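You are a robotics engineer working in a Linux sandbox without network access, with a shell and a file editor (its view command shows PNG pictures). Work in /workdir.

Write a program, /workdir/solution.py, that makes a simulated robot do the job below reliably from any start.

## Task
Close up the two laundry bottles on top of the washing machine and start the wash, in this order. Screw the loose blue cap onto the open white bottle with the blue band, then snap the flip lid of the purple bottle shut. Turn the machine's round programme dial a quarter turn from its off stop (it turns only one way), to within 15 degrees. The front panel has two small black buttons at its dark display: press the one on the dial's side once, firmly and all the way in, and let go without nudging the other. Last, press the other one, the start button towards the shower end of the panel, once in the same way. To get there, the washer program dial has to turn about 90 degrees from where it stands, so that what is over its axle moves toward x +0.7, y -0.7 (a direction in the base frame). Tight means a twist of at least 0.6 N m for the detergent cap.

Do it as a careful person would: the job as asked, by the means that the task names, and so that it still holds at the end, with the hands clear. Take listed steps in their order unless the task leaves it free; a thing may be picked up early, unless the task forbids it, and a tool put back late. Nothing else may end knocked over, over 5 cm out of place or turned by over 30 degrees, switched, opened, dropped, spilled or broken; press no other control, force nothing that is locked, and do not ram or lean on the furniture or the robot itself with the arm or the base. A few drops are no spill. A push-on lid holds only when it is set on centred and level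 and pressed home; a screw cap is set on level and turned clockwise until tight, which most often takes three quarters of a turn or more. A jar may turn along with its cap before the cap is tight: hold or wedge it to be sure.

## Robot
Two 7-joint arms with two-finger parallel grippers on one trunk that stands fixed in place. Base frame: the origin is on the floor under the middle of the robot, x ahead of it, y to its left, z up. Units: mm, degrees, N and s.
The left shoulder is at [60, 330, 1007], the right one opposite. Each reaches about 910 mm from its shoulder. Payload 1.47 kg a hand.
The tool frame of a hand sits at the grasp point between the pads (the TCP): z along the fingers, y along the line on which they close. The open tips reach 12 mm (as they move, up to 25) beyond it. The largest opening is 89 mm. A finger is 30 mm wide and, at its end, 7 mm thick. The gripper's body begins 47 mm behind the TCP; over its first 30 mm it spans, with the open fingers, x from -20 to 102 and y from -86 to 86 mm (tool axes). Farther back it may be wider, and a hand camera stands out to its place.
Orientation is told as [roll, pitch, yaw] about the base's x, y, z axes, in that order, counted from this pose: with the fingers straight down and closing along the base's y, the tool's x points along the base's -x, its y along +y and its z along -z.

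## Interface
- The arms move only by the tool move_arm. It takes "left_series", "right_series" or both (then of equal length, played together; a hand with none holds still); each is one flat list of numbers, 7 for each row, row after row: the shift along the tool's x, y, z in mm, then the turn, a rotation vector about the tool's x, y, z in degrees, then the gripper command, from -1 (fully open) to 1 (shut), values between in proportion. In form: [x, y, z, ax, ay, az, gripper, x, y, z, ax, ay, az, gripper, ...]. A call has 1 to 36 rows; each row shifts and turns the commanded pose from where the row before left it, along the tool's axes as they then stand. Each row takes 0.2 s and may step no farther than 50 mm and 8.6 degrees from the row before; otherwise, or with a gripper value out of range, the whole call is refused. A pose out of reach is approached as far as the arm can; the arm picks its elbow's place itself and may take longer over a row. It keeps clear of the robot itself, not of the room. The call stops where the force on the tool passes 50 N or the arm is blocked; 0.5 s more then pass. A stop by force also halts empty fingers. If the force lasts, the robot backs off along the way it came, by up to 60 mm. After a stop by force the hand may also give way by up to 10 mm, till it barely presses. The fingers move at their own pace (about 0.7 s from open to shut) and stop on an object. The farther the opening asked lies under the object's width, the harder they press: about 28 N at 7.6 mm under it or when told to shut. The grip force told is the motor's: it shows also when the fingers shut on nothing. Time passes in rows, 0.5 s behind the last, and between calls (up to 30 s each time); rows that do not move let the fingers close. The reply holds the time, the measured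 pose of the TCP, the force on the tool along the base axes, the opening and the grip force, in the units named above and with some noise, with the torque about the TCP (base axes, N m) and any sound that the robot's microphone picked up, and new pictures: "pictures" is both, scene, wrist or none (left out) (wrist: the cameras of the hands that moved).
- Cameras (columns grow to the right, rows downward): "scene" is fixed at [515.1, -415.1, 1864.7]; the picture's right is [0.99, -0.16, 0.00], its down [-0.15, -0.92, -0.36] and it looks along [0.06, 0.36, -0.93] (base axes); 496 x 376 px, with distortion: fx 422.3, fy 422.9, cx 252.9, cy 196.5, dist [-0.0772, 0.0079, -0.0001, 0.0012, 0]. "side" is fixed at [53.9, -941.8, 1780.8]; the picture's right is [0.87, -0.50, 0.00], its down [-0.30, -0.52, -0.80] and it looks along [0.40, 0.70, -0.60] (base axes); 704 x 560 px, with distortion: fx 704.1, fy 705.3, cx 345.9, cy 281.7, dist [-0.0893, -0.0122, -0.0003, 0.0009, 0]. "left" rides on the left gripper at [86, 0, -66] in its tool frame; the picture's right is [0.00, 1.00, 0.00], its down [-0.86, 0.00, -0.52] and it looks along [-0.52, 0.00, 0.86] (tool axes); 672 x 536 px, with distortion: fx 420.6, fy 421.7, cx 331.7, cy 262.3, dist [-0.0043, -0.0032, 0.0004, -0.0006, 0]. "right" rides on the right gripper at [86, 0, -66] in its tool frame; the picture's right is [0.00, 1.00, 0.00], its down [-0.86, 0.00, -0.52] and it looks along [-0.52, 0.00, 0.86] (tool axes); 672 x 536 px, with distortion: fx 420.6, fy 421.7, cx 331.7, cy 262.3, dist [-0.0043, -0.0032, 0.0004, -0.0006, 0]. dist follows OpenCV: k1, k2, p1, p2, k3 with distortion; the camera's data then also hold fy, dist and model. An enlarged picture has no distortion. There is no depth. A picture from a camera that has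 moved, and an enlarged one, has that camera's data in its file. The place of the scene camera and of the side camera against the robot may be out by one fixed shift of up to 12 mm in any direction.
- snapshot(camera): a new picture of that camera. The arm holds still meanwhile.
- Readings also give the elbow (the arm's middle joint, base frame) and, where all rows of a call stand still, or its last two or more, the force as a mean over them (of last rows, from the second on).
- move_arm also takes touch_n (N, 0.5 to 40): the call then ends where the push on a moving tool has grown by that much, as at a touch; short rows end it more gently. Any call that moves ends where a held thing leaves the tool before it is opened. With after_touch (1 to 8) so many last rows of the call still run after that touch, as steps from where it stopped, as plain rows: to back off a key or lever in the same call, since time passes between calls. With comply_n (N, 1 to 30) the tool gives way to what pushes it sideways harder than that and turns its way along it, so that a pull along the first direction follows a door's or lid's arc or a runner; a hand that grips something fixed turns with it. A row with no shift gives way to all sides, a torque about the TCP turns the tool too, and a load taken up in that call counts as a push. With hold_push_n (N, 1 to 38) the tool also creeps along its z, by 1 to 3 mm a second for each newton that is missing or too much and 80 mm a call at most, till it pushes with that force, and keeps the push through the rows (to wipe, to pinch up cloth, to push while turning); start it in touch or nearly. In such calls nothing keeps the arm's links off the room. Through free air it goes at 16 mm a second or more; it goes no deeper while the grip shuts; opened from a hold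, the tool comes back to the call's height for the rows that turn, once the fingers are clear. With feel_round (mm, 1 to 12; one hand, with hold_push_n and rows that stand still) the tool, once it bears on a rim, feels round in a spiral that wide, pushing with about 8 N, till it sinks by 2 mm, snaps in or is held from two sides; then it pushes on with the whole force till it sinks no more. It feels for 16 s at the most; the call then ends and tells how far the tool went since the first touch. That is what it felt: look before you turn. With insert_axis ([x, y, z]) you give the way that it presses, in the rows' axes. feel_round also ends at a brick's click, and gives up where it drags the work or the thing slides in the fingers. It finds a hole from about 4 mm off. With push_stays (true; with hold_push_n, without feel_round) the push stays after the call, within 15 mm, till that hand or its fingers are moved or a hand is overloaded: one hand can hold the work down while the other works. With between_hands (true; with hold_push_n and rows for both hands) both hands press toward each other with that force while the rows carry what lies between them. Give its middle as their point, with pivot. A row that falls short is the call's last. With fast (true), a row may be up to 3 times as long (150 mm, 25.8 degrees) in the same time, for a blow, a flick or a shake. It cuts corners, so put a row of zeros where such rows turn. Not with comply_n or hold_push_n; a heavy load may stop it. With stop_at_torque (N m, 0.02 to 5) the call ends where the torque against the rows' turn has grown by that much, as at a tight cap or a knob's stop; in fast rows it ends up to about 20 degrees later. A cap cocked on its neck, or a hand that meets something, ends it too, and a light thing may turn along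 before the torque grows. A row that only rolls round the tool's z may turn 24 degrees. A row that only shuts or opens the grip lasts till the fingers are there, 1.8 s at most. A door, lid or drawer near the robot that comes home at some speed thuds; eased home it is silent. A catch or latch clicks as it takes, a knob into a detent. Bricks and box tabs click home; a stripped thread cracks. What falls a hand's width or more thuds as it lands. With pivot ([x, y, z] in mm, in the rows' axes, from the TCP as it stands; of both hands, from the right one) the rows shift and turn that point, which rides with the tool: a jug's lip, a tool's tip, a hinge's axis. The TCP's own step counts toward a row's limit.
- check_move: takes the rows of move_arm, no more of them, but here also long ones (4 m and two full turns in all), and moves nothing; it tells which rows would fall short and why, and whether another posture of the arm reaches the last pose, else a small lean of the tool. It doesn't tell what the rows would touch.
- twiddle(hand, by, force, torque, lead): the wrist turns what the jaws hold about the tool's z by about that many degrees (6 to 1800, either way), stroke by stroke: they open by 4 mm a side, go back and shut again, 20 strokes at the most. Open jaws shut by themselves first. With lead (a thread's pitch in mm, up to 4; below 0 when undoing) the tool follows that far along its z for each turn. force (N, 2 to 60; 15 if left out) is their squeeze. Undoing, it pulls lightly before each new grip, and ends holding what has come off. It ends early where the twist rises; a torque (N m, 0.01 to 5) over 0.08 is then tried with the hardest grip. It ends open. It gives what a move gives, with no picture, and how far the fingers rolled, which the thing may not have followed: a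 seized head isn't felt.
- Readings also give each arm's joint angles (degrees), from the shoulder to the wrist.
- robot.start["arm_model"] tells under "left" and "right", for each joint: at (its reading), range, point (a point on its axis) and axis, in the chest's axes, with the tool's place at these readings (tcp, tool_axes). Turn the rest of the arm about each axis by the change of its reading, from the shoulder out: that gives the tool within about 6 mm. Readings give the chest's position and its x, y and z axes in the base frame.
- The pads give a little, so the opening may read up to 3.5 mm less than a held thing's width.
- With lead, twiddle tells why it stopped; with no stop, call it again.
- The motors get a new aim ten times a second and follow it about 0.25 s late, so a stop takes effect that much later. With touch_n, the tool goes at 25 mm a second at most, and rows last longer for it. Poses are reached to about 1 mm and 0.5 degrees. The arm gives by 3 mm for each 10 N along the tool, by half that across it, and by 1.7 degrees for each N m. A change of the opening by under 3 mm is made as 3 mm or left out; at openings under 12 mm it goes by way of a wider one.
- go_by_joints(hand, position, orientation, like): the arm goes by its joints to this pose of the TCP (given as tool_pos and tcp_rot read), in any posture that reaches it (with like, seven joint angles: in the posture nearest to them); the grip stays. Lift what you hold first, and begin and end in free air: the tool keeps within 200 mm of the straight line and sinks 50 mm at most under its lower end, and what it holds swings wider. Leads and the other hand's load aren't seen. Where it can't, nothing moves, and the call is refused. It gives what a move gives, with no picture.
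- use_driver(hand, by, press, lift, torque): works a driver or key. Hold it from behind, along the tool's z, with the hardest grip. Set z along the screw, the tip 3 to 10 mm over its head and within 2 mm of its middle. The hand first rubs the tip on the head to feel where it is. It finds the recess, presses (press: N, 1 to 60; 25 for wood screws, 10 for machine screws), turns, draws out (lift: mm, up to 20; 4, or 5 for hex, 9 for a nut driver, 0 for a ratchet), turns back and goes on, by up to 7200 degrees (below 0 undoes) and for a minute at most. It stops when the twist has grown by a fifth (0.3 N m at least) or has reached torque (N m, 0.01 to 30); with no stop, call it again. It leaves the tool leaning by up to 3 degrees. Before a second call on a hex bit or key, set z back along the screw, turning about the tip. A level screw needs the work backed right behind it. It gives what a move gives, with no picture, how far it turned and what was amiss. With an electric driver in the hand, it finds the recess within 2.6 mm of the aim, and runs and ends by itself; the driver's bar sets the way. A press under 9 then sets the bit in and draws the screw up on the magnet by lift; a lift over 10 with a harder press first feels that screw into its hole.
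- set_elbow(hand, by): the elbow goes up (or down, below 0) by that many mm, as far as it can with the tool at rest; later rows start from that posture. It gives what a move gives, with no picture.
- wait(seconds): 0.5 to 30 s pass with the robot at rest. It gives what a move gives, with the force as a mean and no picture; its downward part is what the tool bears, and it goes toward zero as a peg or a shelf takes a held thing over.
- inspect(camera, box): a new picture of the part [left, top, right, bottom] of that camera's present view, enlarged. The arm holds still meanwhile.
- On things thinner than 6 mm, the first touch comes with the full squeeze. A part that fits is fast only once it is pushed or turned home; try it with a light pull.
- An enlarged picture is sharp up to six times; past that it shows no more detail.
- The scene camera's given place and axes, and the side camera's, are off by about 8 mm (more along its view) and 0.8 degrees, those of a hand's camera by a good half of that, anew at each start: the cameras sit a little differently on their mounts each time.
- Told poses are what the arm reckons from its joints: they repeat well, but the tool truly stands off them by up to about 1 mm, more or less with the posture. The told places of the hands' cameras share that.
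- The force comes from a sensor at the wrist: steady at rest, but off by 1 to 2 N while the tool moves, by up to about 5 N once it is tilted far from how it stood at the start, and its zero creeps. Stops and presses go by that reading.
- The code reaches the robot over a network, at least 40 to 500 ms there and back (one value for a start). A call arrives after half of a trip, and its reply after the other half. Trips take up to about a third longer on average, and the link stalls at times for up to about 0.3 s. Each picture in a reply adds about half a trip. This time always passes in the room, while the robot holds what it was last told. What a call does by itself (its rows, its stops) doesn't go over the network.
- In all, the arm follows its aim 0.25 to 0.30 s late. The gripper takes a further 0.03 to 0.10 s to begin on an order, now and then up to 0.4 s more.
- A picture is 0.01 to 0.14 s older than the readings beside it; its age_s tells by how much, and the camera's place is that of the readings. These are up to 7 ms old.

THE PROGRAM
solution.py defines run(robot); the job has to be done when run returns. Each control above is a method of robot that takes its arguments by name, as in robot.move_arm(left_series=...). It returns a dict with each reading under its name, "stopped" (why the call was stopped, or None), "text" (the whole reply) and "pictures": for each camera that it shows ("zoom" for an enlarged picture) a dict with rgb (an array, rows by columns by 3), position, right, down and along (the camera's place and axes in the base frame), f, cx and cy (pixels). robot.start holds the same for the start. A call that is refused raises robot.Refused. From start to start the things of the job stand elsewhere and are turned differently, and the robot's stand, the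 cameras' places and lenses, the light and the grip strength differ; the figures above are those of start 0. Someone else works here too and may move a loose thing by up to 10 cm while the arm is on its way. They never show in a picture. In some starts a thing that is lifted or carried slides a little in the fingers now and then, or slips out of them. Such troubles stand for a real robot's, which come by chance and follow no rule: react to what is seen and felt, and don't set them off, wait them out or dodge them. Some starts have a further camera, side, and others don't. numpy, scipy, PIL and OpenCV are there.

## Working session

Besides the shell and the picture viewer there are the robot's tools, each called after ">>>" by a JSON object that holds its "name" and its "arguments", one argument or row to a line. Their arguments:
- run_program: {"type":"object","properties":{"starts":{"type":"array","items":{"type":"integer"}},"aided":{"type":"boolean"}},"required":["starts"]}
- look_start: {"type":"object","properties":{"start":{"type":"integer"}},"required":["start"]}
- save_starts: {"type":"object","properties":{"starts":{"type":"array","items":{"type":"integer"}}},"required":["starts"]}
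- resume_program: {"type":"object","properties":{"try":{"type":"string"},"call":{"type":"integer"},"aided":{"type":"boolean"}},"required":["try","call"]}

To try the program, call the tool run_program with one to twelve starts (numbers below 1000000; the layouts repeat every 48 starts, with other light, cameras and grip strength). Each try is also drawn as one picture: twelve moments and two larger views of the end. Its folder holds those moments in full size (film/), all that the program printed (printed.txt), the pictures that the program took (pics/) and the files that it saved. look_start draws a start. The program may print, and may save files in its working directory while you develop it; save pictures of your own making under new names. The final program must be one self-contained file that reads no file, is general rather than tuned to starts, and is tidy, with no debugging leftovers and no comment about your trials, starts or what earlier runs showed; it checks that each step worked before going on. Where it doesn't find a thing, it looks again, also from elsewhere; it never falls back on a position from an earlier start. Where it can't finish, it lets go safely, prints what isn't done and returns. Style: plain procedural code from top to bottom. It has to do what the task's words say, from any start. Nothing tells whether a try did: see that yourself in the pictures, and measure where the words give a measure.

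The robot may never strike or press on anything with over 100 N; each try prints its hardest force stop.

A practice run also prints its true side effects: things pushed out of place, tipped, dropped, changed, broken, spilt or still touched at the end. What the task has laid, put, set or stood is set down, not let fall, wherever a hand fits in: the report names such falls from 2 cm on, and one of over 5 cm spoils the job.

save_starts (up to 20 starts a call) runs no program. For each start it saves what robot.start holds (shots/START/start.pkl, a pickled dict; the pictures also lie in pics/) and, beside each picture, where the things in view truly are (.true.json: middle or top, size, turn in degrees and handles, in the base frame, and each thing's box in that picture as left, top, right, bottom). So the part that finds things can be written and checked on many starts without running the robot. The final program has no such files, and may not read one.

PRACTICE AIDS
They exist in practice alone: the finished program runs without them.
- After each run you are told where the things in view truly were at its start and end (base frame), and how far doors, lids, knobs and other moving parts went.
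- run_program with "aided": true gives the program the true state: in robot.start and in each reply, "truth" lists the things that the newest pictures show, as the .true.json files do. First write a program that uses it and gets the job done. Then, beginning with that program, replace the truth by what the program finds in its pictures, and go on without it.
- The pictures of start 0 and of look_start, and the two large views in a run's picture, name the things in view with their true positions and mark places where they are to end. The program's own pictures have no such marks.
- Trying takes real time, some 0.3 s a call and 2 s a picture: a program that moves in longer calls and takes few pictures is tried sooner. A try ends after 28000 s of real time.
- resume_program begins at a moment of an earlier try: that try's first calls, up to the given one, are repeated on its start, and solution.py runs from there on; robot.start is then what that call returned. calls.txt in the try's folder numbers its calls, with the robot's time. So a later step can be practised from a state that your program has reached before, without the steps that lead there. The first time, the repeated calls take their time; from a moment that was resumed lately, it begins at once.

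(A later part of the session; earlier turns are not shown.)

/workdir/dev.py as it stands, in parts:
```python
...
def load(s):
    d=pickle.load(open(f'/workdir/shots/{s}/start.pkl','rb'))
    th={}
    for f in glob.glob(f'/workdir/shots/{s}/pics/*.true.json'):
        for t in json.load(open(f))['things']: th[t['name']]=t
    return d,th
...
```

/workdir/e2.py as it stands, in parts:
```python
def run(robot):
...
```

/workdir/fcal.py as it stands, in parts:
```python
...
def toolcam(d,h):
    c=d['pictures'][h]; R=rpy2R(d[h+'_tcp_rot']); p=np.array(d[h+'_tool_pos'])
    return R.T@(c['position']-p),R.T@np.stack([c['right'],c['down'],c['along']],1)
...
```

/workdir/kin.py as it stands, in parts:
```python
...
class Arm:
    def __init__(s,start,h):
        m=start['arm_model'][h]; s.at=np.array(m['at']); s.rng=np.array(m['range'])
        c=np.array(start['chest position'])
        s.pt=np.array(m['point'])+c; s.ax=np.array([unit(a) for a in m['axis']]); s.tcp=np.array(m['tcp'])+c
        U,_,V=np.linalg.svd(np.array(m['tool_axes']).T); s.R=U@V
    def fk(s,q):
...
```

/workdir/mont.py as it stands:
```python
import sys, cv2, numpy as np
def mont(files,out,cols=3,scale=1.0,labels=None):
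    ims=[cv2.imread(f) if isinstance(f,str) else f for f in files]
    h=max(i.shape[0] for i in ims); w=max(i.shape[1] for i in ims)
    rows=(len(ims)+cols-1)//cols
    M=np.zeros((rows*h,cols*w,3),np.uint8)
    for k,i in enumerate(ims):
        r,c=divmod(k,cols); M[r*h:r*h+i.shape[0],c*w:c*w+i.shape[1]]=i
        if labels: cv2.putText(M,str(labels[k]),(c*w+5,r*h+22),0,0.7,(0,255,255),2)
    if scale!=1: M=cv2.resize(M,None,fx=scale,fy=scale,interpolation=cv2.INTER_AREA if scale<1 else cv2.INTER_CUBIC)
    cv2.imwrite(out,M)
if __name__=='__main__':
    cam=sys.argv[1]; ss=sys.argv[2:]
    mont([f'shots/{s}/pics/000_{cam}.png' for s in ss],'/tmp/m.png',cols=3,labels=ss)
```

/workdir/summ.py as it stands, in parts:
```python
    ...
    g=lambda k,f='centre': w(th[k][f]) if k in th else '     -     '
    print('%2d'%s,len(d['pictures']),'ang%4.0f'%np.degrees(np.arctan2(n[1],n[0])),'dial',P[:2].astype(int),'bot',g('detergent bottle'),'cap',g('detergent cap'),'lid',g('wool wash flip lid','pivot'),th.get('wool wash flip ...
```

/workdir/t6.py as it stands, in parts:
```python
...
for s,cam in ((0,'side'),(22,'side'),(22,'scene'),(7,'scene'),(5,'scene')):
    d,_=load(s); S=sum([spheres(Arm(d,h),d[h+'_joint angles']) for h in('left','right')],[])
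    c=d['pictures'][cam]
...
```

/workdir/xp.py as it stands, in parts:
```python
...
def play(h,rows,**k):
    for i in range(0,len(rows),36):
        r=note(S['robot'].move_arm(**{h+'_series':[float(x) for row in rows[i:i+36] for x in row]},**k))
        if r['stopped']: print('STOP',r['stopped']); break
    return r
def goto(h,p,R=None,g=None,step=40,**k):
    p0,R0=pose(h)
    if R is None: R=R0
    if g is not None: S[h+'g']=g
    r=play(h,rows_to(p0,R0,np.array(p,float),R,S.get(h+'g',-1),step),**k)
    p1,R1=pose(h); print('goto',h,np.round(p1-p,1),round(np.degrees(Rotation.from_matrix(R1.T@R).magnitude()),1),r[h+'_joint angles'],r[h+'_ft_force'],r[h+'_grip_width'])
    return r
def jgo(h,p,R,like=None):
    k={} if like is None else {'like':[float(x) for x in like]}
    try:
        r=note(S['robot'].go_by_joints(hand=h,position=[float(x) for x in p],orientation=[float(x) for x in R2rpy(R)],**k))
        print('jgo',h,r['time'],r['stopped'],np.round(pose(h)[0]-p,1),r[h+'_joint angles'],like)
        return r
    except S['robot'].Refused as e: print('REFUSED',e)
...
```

```bash
cd /workdir; cat > p1_core.py <<'E'
"""Close both laundry bottles on the washing machine and start the wash.

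Millimetres, degrees, newtons. Once the washer is found, all geometry is in its frame: the origin is on the
floor under the dial's axle, x runs along the panel towards the shower, y into the machine, z up.
Poses are 4 x 4 matrices.
"""
from types import SimpleNamespace

import cv2
import numpy as np
from scipy.ndimage import map_coordinates
from scipy.optimize import least_squares
from scipy.sparse.csgraph import dijkstra
from scipy.spatial.transform import Rotation

HANDS = ("left", "right")
X, Y, Z = np.eye(3)
FULL_OPENING = 89.0

# Dimensions of the washer and of the things on it.
TOP = 850.0
TOP_SIDES, TOP_DEPTH = (-298.0, 300.0), 340.0
BOTTLE_RADIUS, MOUTH_RADIUS, MOUTH_Z = 40.0, 16.3, TOP + 190.0
CAP_RADIUS, CAP_HEIGHT = 21.2, 22.0
COLLAR_RADIUS, COLLAR_Z = 20.0, TOP + 233.0

# Furniture round the washer: name, lowest corner, highest corner, rounding.
FURNITURE = [
    ("washer", (-298, -2, 0), (300, 600, TOP), 0),
    ("door", (-90, -55, 0), (90, 0, 742), 0),
    ("door", (-170, -65, 0), (170, 0, 720), 0),
    ("door", (-265, -95, 0), (265, 0, 670), 0),
    ("dial", (0, -15, 783), (0, 0, 783), 30),
    ("shelves", (-322, 335, 0), (342, 600, 2200), 0),
    ("handles", (-45, 290, 1460), (75, 335, 1690), 0),
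    ("jar", (204, 270, TOP), (204, 270, 975), 50),
    ("shower", (350, -440, 0), (1500, 700, 2200), 0),
    ("wall", (-2000, 560, 0), (2000, 900, 2500), 0),
    ("wall", (-2000, -1500, 0), (2000, -960, 2500), 0),
    ("wall", (-2000, -1500, 0), (-1120, 900, 2500), 0),
    ("floor", (-2000, -2000, 0), (2000, 2000, 560), 0),
]
# The robot's table, mast and head, and the space behind it, in the base frame.
TRUNK = [((-110, -455, 0), (165, 455, 740), 0), ((-70, 0, 0), (-70, 0, 1700), 35),
         ((-70, -40, 1620), (40, 40, 1900), 70), ((-900, -900, 0), (-290, 900, 2500), 0)]
# Rows of spheres that cover the right arm with all joints at zero (the left is its mirror image),
# measured from the shoulder: link, first centre, last centre, radius, count.
ARM_SPHERES = [
    (0, (0, 0, -200), (0, 0, 0), 66, 4), (1, (0, 80, 0), (0, 75, 70), 58, 2), (1, (0, 35, 115), (0, 0, 135), 54, 2),
    (1, (0, 0, 180), (0, 0, 180), 48, 1), (2, (0, 5, 225), (45, 30, 288), 52, 3),
    (2, (52, -20, 293), (52, -20, 293), 48, 1), (3, (52, -65, 293), (52, -112, 293), 48, 2),
    (3, (15, -112, 332), (-25, -105, 372), 50, 2), (3, (-25, -55, 380), (-25, 8, 385), 52, 2),
    (3, (-25, 0, 435), (-25, 0, 480), 48, 2), (4, (-25, -35, 520), (-25, -55, 590), 42, 3),
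    (4, (-25, -50, 635), (-25, 25, 635), 43, 3), (5, (-65, 0, 635), (-101, 0, 635), 44, 2),
    (5, (-101, 0, 670), (-101, 0, 740), 43, 3)]
PAD_SPHERES = 16
JOINT_WEIGHT = np.array([1.0, 1.0, 0.8, 0.8, 0.5, 0.5, 0.25])
TRAVEL_MARGIN = 30.0

now = SimpleNamespace()


class Trouble(Exception):
    """A step could not be done."""


# ------------------------------------------------------------------ geometry

def unit(vector):
    return np.asarray(vector, float) / np.linalg.norm(vector)


def placed(pose, points):
    return np.asarray(points, float) @ pose[:3, :3].T + pose[:3, 3]


def shift(vector):
    pose = np.eye(4)
    pose[:3, 3] = vector
    return pose


def turn(axis, degrees, centre=(0, 0, 0)):
    pose = np.eye(4)
    pose[:3, :3] = Rotation.from_rotvec(unit(axis) * np.radians(degrees)).as_matrix()
    pose[:3, 3] = centre - pose[:3, :3] @ centre
    return pose


def aimed(point, heading, dip, roll=0.0):
    """Tool pose at a point. With all angles zero it points along +y with its camera on top;
    heading turns it towards +x, dip points it down and roll turns it about its fingers."""
    level = np.eye(4)
    level[:3, :3] = np.stack([Z, X, Y], 1)
    return shift(point) @ turn(Z, -heading) @ turn(X, -dip) @ level @ turn(Z, roll)


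def between(start, end, step=20.0, angle=5.0):
    """Poses along the straight move from start (left out) to end; both may be stacks of poses."""
    start, end = np.broadcast_arrays(start, end)
    move = end[..., :3, 3] - start[..., :3, 3]
    spin = Rotation.from_matrix(end[..., :3, :3] @ np.swapaxes(start[..., :3, :3], -1, -2)).as_rotvec()
    count = int(np.ceil(max(1, np.linalg.norm(move, axis=-1).max() / step,
                            np.degrees(np.linalg.norm(spin, axis=-1).max()) / angle)))
    poses = np.repeat(start[None], count, 0)
    for pose, part in zip(poses, np.arange(1, count + 1) / count):
        pose[..., :3, 3] += move * part
        pose[..., :3, :3] = Rotation.from_rotvec(spin * part).as_matrix() @ start[..., :3, :3]
    return list(poses)


def ring(centre, radius, first=X, second=Y, count=48):
    angle = np.linspace(0, 2 * np.pi, count, endpoint=False)[:, None]
    return centre + radius * (np.cos(angle) * first + np.sin(angle) * second)


def apart(one, other):
    return np.linalg.norm((np.asarray(one) - other)[..., :2], axis=-1)


# ------------------------------------------------------------------ readings

def to_washer():
    return np.linalg.inv(now.washer)


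def tool(hand):
    pose = shift(now.reading[hand + "_tool_pos"])
    pose[:3, :3] = Rotation.from_euler("xyz", now.reading[hand + "_tcp_rot"], degrees=True).as_matrix()
    return to_washer() @ pose @ turn(Y, 180)


def joints(hand):
    return np.array(now.reading[hand + "_joint angles"], float)


def opening(hand):
    return now.reading[hand + "_grip_width"]


def force(hand):
    return to_washer()[:3, :3] @ now.reading[hand + "_ft_force"]


def torque(hand):
    return to_washer()[:3, :3] @ now.reading[hand + "_ft_torque"]


def other_hand(hand):
    return HANDS[1 - HANDS.index(hand)]


def shoulder(hand):
    return placed(to_washer(), now.arms[hand].points[0, :3])


def heading_from_shoulder(hand, point):
    way = point - shoulder(hand)
    return np.degrees(np.arctan2(way[0], way[1]))


# ------------------------------------------------------------------ arm model

def read_arm(start, hand):
    model = start["arm_model"][hand]
    chest = shift(start["chest position"])
    chest[:3, :3] = np.transpose(start["chest axes"])
    points = placed(chest, model["point"])
    axes = np.array([unit(chest[:3, :3] @ axis) for axis in model["axis"]])
    twists = np.zeros((7, 4, 4))
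    twists[:, :3, :3] = np.cross(np.eye(3), axes[:, None])
    twists[:, :3, 3] = np.cross(points, axes)
    tcp = shift(model["tcp"])
    tcp[:3, :3] = Rotation.from_matrix(np.transpose(model["tool_axes"])).as_matrix()
    arm = SimpleNamespace(at=np.array(model["at"]), limits=np.array(model["range"]), twists=twists, axes=axes,
                          points=np.c_[points, np.ones(7)], tcp=chest @ tcp)
    at_zero = link_poses(arm, np.zeros((1, 7)), np.eye(4))[0]
    mirror = [1, -1 if hand == "left" else 1, 1]
    spheres = [(link, placed(np.linalg.inv(at_zero[link]), points[0] + centre * mirror), radius)
               for link, first, last, radius, count in ARM_SPHERES for centre in np.linspace(first, last, count)]
    arm.links, arm.centres, arm.radii = (np.array(column) for column in zip(*spheres))
    return arm


def link_poses(arm, postures, frame):
    angle = np.radians(postures - arm.at)[..., None, None]
    poses = np.eye(4) + np.sin(angle) * arm.twists + (1 - np.cos(angle)) * (arm.twists @ arm.twists)
    for link in range(7):
        frame = poses[:, link] = frame @ poses[:, link]
    return poses


def tool_poses(hand, postures):
    arm = now.arms[hand]
    return link_poses(arm, np.atleast_2d(postures), to_washer())[:, 6] @ arm.tcp


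def solve(hand, goals, postures, rounds):
    """Least joint motion from each posture to its goal pose. Returns the postures and which ones got there."""
    arm, frame = now.arms[hand], to_washer()
    postures = postures.copy()
    goals = np.broadcast_to(goals, (len(postures), 4, 4))
    active = np.arange(len(postures))
    for _ in range(rounds):
        links = link_poses(arm, postures[active], frame)
        pose, goal = links[:, 6] @ arm.tcp, goals[active]
        spin = Rotation.from_matrix(goal[:, :3, :3] @ pose[:, :3, :3].transpose(0, 2, 1)).as_rotvec()
        error = np.c_[goal[:, :3, 3] - pose[:, :3, 3], 200 * spin]
        off = np.linalg.norm(error, axis=1) > 0.7
        active, links, pose, error = active[off], links[off], pose[off], error[off]
        if not len(active):
            break
        axes = np.einsum("nlij,lj->nli", links[..., :3, :3], arm.axes)
        levers = pose[:, None, :3, 3] - np.einsum("nlij,lj->nli", links[..., :3, :], arm.points)
        jacobian = np.concatenate([np.cross(axes, levers), 200 * axes], 2)
        damped = jacobian.transpose(0, 2, 1) @ jacobian + 60 * np.eye(6)
        change = np.degrees(jacobian @ np.linalg.solve(damped, error[..., None]))[..., 0]
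        change *= np.minimum(1, 20 / np.abs(change).max(1, keepdims=True))
        postures[active] = np.clip(postures[active] + change, arm.limits[:, 0] + 5, arm.limits[:, 1] - 5)
    return postures, ~np.isin(np.arange(len(postures)), active)


def tip_reach(width):
    """How far the fingertips stand beyond the TCP at an opening."""
    return np.sqrt(55 ** 2 - (width / 2 - 9) ** 2) - 30


def hand_spheres(width):
    """Spheres (x, y, z, radius) that cover a hand, in its tool frame; the fingers' ends come first."""
    half, tip = width / 2, tip_reach(width)
    pads = [(x, side * (half + 4), tip - back, 7) for side in (-1, 1) for x in (-9, 9) for back in (6, 16, 26, 36)]
    links = [(0, side * y, z, radius) for side in (-1, 1)
             for y, z, radius in ((half + 10, tip - 50, 17), (half + 24, tip - 72, 19), (half / 2 + 32, -80, 20))]
    body = [(0, y, -66, 21) for y in (-30, 0, 30)] + [(0, y, z, 37) for y in (-17, 17) for z in (-88, -118)]
    camera = [(92, 0, -78, 24), (62, 0, -103, 15), (-44, -10, -97, 25), (-44, 10, -97, 25)]
    return np.array(pads + links + body + camera, float)


def body_spheres(hand, postures, width):
    """Centres (posture, sphere, 3), radii and link numbers of the spheres of hand and arm."""
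    arm, spheres = now.arms[hand], hand_spheres(width)
    links = np.r_[np.full(len(spheres), 6), arm.links]
    centres = np.r_[placed(arm.tcp, spheres[:, :3]), arm.centres]
    poses = link_poses(arm, postures, to_washer())
    moved = np.empty((len(postures), len(links), 3))
    for link in range(7):
        moved[:, links == link] = centres[links == link] @ poses[:, link, :3, :3].transpose(0, 2, 1) \
            + poses[:, link, None, :3, 3]
    return moved, np.r_[spheres[:, 3], arm.radii], links


def loose_things():
    """The things on the washer as upright capsules: name, lower end, upper end, radius."""
    shapes = {"bottle": [((0, 0), TOP, TOP + 115, 41), ((0, 0), TOP, MOUTH_Z - 10, 24)],
              "cap": [((0, 0), TOP, TOP + 4, 26)],
              "purple": [(offset, TOP, TOP + 165, 30) for offset in ((-18, 0), (18, 0))]
              + [((0, 0), TOP, TOP + 190, 32), ((0, 0), TOP, COLLAR_Z - 8, 25)],
              "lid": [((0, 0), COLLAR_Z + 15, COLLAR_Z + 20, 25)]}
    return [(name, np.r_[place[:2] + offset, low], np.r_[place[:2] + offset, high], radius)
            for name, place in now.things.items() for offset, low, high, radius in shapes[name]]


def box_distance(points, low, high):
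    outside = points - np.clip(points, low, high)
    return np.sqrt(np.einsum("...i,...i", outside, outside))


def sphere_gaps(centres, radii, others, other_radii):
    square = (centres ** 2).sum(-1)[..., None] + (others ** 2).sum(-1)[..., None, :] \
        - 2 * centres @ np.swapaxes(others, -1, -2)
    return np.sqrt(np.maximum(square, 0)) - radii[:, None] - other_radii


def clearance(hand, postures, width=None, touch=(), carried=()):
    """Smallest gap between the arm and anything else, for each posture.
    The fingers' ends may meet the things named in touch; those named in carried are left out."""
    centres, radii, links = body_spheres(hand, np.atleast_2d(postures), opening(hand) if width is None else width)
    gaps = np.full(centres.shape[:2], np.inf)
    for name, low, high, rounding in FURNITURE + loose_things():
        if name not in carried:
            part = slice(PAD_SPHERES if name in touch else 0, None)
            gaps[:, part] = np.minimum(gaps[:, part], box_distance(centres[:, part], low, high) - rounding)
    in_base = placed(now.washer, centres)
    for low, high, rounding in TRUNK:
        gaps = np.minimum(gaps, box_distance(in_base, low, high) - rounding - 10)
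    gaps = (gaps - radii)[:, links > 0].min(1)
    other = other_hand(hand)
    others, other_radii, _ = body_spheres(other, joints(other)[None], opening(other))
    gaps = np.minimum(gaps, sphere_gaps(centres, radii, others[0], other_radii).min((1, 2)) - 15)
    hand_end = (links == 6) & (np.arange(len(links)) >= PAD_SPHERES // 2)
    for far, near, spare in ((links >= 4, links <= 1, 10), (links == 6, (links == 2) | (links == 3), 5),
                             (hand_end & (radii < 30), links == 4, -10)):
        gaps = np.minimum(gaps, sphere_gaps(centres[:, far], radii[far], centres[:, near], radii[near]).min((1, 2))
                          - spare)
    return gaps


# ------------------------------------------------------------------ planning

def trace(hand, postures, waypoints, **shape):
    """Follow straight tool moves through the waypoints (posture, waypoint, 4, 4) as the arm would.
    Returns the last postures and, for each, the least clearance (-inf if it falls short) and joint reserve."""
    limits, postures = now.arms[hand].limits, postures.copy()
    gaps, reserve = np.full(len(postures), np.inf), np.full(len(postures), np.inf)
    last = tool_poses(hand, postures)
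    for waypoint in np.swapaxes(waypoints, 0, 1):
        for poses in between(last, waypoint):
            alive = np.flatnonzero(gaps > 0)
            if not len(alive):
                return postures, gaps, reserve
            after, reached = solve(hand, poses[alive], postures[alive], 8)
            reached &= np.abs(after - postures[alive]).max(1) < 22
            postures[alive] = after
            gaps[alive] = np.where(reached, np.minimum(gaps[alive], clearance(hand, after, **shape)), -np.inf)
            to_limit = np.minimum(after - limits[:, 0], limits[:, 1] - after).min(1)
            reserve[alive] = np.minimum(reserve[alive], np.minimum(to_limit, after[:, 3] - 12))
        last = waypoint
    return postures, gaps, reserve


def choose(hand, routes, costs=0.0, least=4.0, tries=600, **shape):
    """Pick the route (a list of tool poses) and the posture at its first pose that keep clearest of everything
    and lie near the present posture. Returns None if no route can be run."""
    routes, limits, here = np.array(routes), now.arms[hand].limits, joints(hand)
    costs = np.broadcast_to(costs, len(routes))
    wrists = routes[..., :3, 3] - 247 * routes[..., :3, 2]
    in_reach = np.flatnonzero((np.linalg.norm(wrists - shoulder(hand), axis=-1) < 720).all(1))
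    if not len(in_reach):
        return None
    index = np.tile(in_reach, max(4, tries // len(in_reach)))
    spread = now.random.choice([15, 40, 80], (len(index), 1)) * (np.arange(len(index)) >= len(in_reach))[:, None]
    seeds = np.clip(here + spread * now.random.normal(size=(len(index), 7)), limits[:, 0] + 20, limits[:, 1] - 20)
    entries, reached = solve(hand, routes[index, 0], seeds, 40)
    index, entries = index[reached], entries[reached]
    if not len(index):
        return None
    entry_gaps = clearance(hand, entries, shape.get("width"))
    keep = entry_gaps > least
    if not keep.any():
        return None
    index, entries, entry_gaps = index[keep], entries[keep], entry_gaps[keep]
    _, gaps, reserve = trace(hand, entries, routes[index], **shape)
    effort = np.linalg.norm((entries - here) * JOINT_WEIGHT, axis=1)
    score = (np.minimum(gaps, 20) + 0.3 * np.minimum(np.minimum(gaps, entry_gaps), 40) + 0.6 * np.minimum(reserve, 25)
             - 0.07 * effort - costs[index])
    order = [i for i in np.argsort(-score) if gaps[i] > least and reserve[i] > 6]
    return [SimpleNamespace(hand=hand, index=index[i], route=routes[index[i]], entry=entries[i], score=score[i],
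                            gap=gaps[i]) for i in order[:6]] or None


def joint_steps(start, end, step):
    count = max(1, int(np.ceil(np.abs((end - start) * [1, 1, 1, 1, 1, 1, 0.4]).max() / step)))
    return np.linspace(start, end, count + 1)[1:]


def joint_way(hand, goal):
    """Postures that lead clear of everything to the goal posture (shortest way in a random roadmap), or None."""
    ends, limits = np.array([joints(hand), goal]), now.arms[hand].limits
    end_gaps = clearance(hand, ends)

    def spare(postures):
        from_ends = np.linalg.norm((postures[:, None] - ends) * JOINT_WEIGHT, axis=2)
        return clearance(hand, postures) - np.minimum(TRAVEL_MARGIN, (end_gaps - 2 + 0.5 * from_ends).min(1))

    for spread in (12, 25, 45):
        nodes = ends[0] + now.random.random((400, 1)) * (ends[1] - ends[0]) + now.random.normal(0, spread, (400, 7))
        nodes = np.clip(nodes, limits[:, 0] + 12, limits[:, 1] - 12)
        nodes = np.r_[ends, nodes[spare(nodes) > 5][:80]]
        length = np.linalg.norm((nodes[:, None] - nodes) * JOINT_WEIGHT, axis=2) ** 1.1 + 8
        checked = set()
        for _ in range(200):
            before = dijkstra(length, indices=1, return_predecessors=True)[1]
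            if before[0] < 0:
                break
            way = [0]
            while way[-1] != 1:
                way.append(before[way[-1]])
            for edge in zip(way, way[1:]):
                if edge not in checked and spare(joint_steps(*nodes[list(edge)], 2.5)).min() < 0:
                    length[edge] = length[edge[::-1]] = 0
                    break
                checked.add(edge)
            else:
                return nodes[way]
    return None


# ------------------------------------------------------------------ moving

def call(control, **arguments):
    now.reading = getattr(now.robot, control)(**arguments)
    return now.reading


def play(hand, rows, **options):
    """Run rows of tool steps (x, y, z, ax, ay, az) at the hand's present grip. Returns why they stopped, or None."""
    for first in range(0, len(rows), 36):
        series = [float(value) for row in rows[first:first + 36] for value in (*row, now.grip[hand])]
        if call("move_arm", **{hand + "_series": series}, **options)["stopped"]:
            return now.reading["stopped"]
    return None


def glide(hand, *waypoints, step=30.0, angle=7.0, **options):
    """Move the tool in straight lines through the waypoints. Returns why it stopped, or None."""
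    poses = [tool(hand)]
    for waypoint in waypoints:
        poses += between(poses[-1], waypoint, step, angle)
    steps = [np.linalg.inv(before) @ after for before, after in zip(poses, poses[1:])]
    rows = [np.r_[each[:3, 3], Rotation.from_matrix(each[:3, :3]).as_rotvec(degrees=True)] for each in steps]
    return play(hand, rows, **options)


def set_opening(hand, width, **options):
    now.grip[hand] = 1 - 2 * width / FULL_OPENING
    return play(hand, np.zeros((2, 6)), **options)


def walk(hand, way):
    """Go along a joint way in short steps; in long ones the arm may settle for quite another posture."""
    for posture in np.concatenate([joint_steps(start, end, 10) for start, end in zip(way, way[1:])]):
        pose = now.washer @ tool_poses(hand, posture)[0] @ turn(Y, 180)
        angles = Rotation.from_matrix(pose[:3, :3]).as_euler("xyz", degrees=True)
        try:
            call("go_by_joints", hand=hand, position=pose[:3, 3].tolist(), orientation=angles.tolist(),
                 like=posture.tolist())
        except now.robot.Refused:
            return False
        if now.reading["stopped"] or np.abs(joints(hand) - posture).max() > 12:
            return False
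    return True


def enter(plans):
    """Bring the hand to the first pose of the best plan that it finds a way to, and return that plan."""
    for plan in plans or []:
        hand = plan.hand
        end, gap, _ = trace(hand, joints(hand)[None], plan.route[None, :1])
        end_gap = min(clearance(hand, [joints(hand), plan.entry]).min() - 2, TRAVEL_MARGIN)
        if gap[0] > end_gap and np.abs(end[0] - plan.entry).max() < 4:
            if not glide(hand, plan.route[0]):
                return plan
            continue
        way = joint_way(hand, plan.entry)
        if way is not None and walk(hand, way):
            return plan
    raise Trouble("the arm found no clear way")


def begin(robot):
    now.robot, now.reading, now.random = robot, robot.start, np.random.default_rng(0)
    now.washer, now.things = np.eye(4), {}
    now.arms = {hand: read_arm(robot.start, hand) for hand in HANDS}
    now.grip = {hand: -1.0 for hand in HANDS}
E
cat > off.py <<'E'
# offline harness
import time, sys
from dev import load, frame
exec(open('/workdir/p1_core.py').read())
np.set_printoptions(precision=1,suppress=True,linewidth=170)
def setup(s):
    d,th=load(s); begin(SimpleNamespace(start=d)); now.reading=dict(d); now.washer=frame(th)
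    now.things={'bottle':placed(to_washer(),th['detergent bottle']['centre']),'cap':np.array([-47,96,861.]),'purple':np.array([93,165,1083.]),'lid':np.array([93,195,1100.])}
    return d,th
def put(hand,q,width=None):
    P=now.washer@tool_poses(hand,q)[0]@turn(Y,180)
    now.reading[hand+'_joint angles']=list(q); now.reading[hand+'_tool_pos']=list(P[:3,3]); now.reading[hand+'_tcp_rot']=list(Rotation.from_matrix(P[:3,:3]).as_euler('xyz',degrees=True))
    if width is not None: now.reading[hand+'_grip_width']=width
E
cat > t9.py <<'E'
from off import *
for s in range(0,48,3):
    setup(s); print(s,[ (np.abs(tool_poses(h,joints(h))[0]-tool(h)).max().round(2), clearance(h,joints(h))) for h in HANDS])
setup(0); t=time.time()
routes=[[aimed((0,-90,783),0,0,r),aimed((0,-35,783),0,0,r),aimed((0,-35,783),0,0,r+90)] for r in(-90,-45,0)]
for h in HANDS:
    P=choose(h,routes,touch=('dial',)); print(time.time()-t,[(p.index,p.entry,round(p.gap),round(p.score)) for p in P or []])
    if P: print(joint_way(h,P[0].entry),time.time()-t)
E
python3 t9.py
```

```text
0 [(np.float64(0.69), array([98.7])), (np.float64(0.43), array([100.]))]
3 [(np.float64(0.24), array([98.8])), (np.float64(0.28), array([100.3]))]
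6 [(np.float64(0.22), array([98.3])), (np.float64(0.31), array([85.7]))]
9 [(np.float64(0.09), array([43.3])), (np.float64(0.34), array([43.3]))]
12 [(np.float64(0.41), array([98.7])), (np.float64(0.47), array([88.4]))]
15 [(np.float64(0.27), array([98.7])), (np.float64(0.26), array([93.9]))]
18 [(np.float64(0.56), array([94.5])), (np.float64(0.61), array([100.2]))]
21 [(np.float64(0.15), array([72.6])), (np.float64(0.39), array([102.7]))]
24 [(np.float64(0.76), array([100.])), (np.float64(0.32), array([95.4]))]
27 [(np.float64(0.08), array([98.8])), (np.float64(0.24), array([99.9]))]
30 [(np.float64(0.48), array([98.6])), (np.float64(0.3), array([97.3]))]
33 [(np.float64(0.34), array([66.1])), (np.float64(0.77), array([104.4]))]
36 [(np.float64(0.2), array([98.6])), (np.float64(0.39), array([99.9]))]
39 [(np.float64(0.36), array([99.1])), (np.float64(0.56), array([85.8]))]
42 [(np.float64(0.29), array([53.])), (np.float64(0.41), array([53.]))]
45 [(np.float64(0.35), array([10.2])), (np.float64(0.3), array([103.2]))]
0.0007076263427734375 []
0.3088111877441406 []
```

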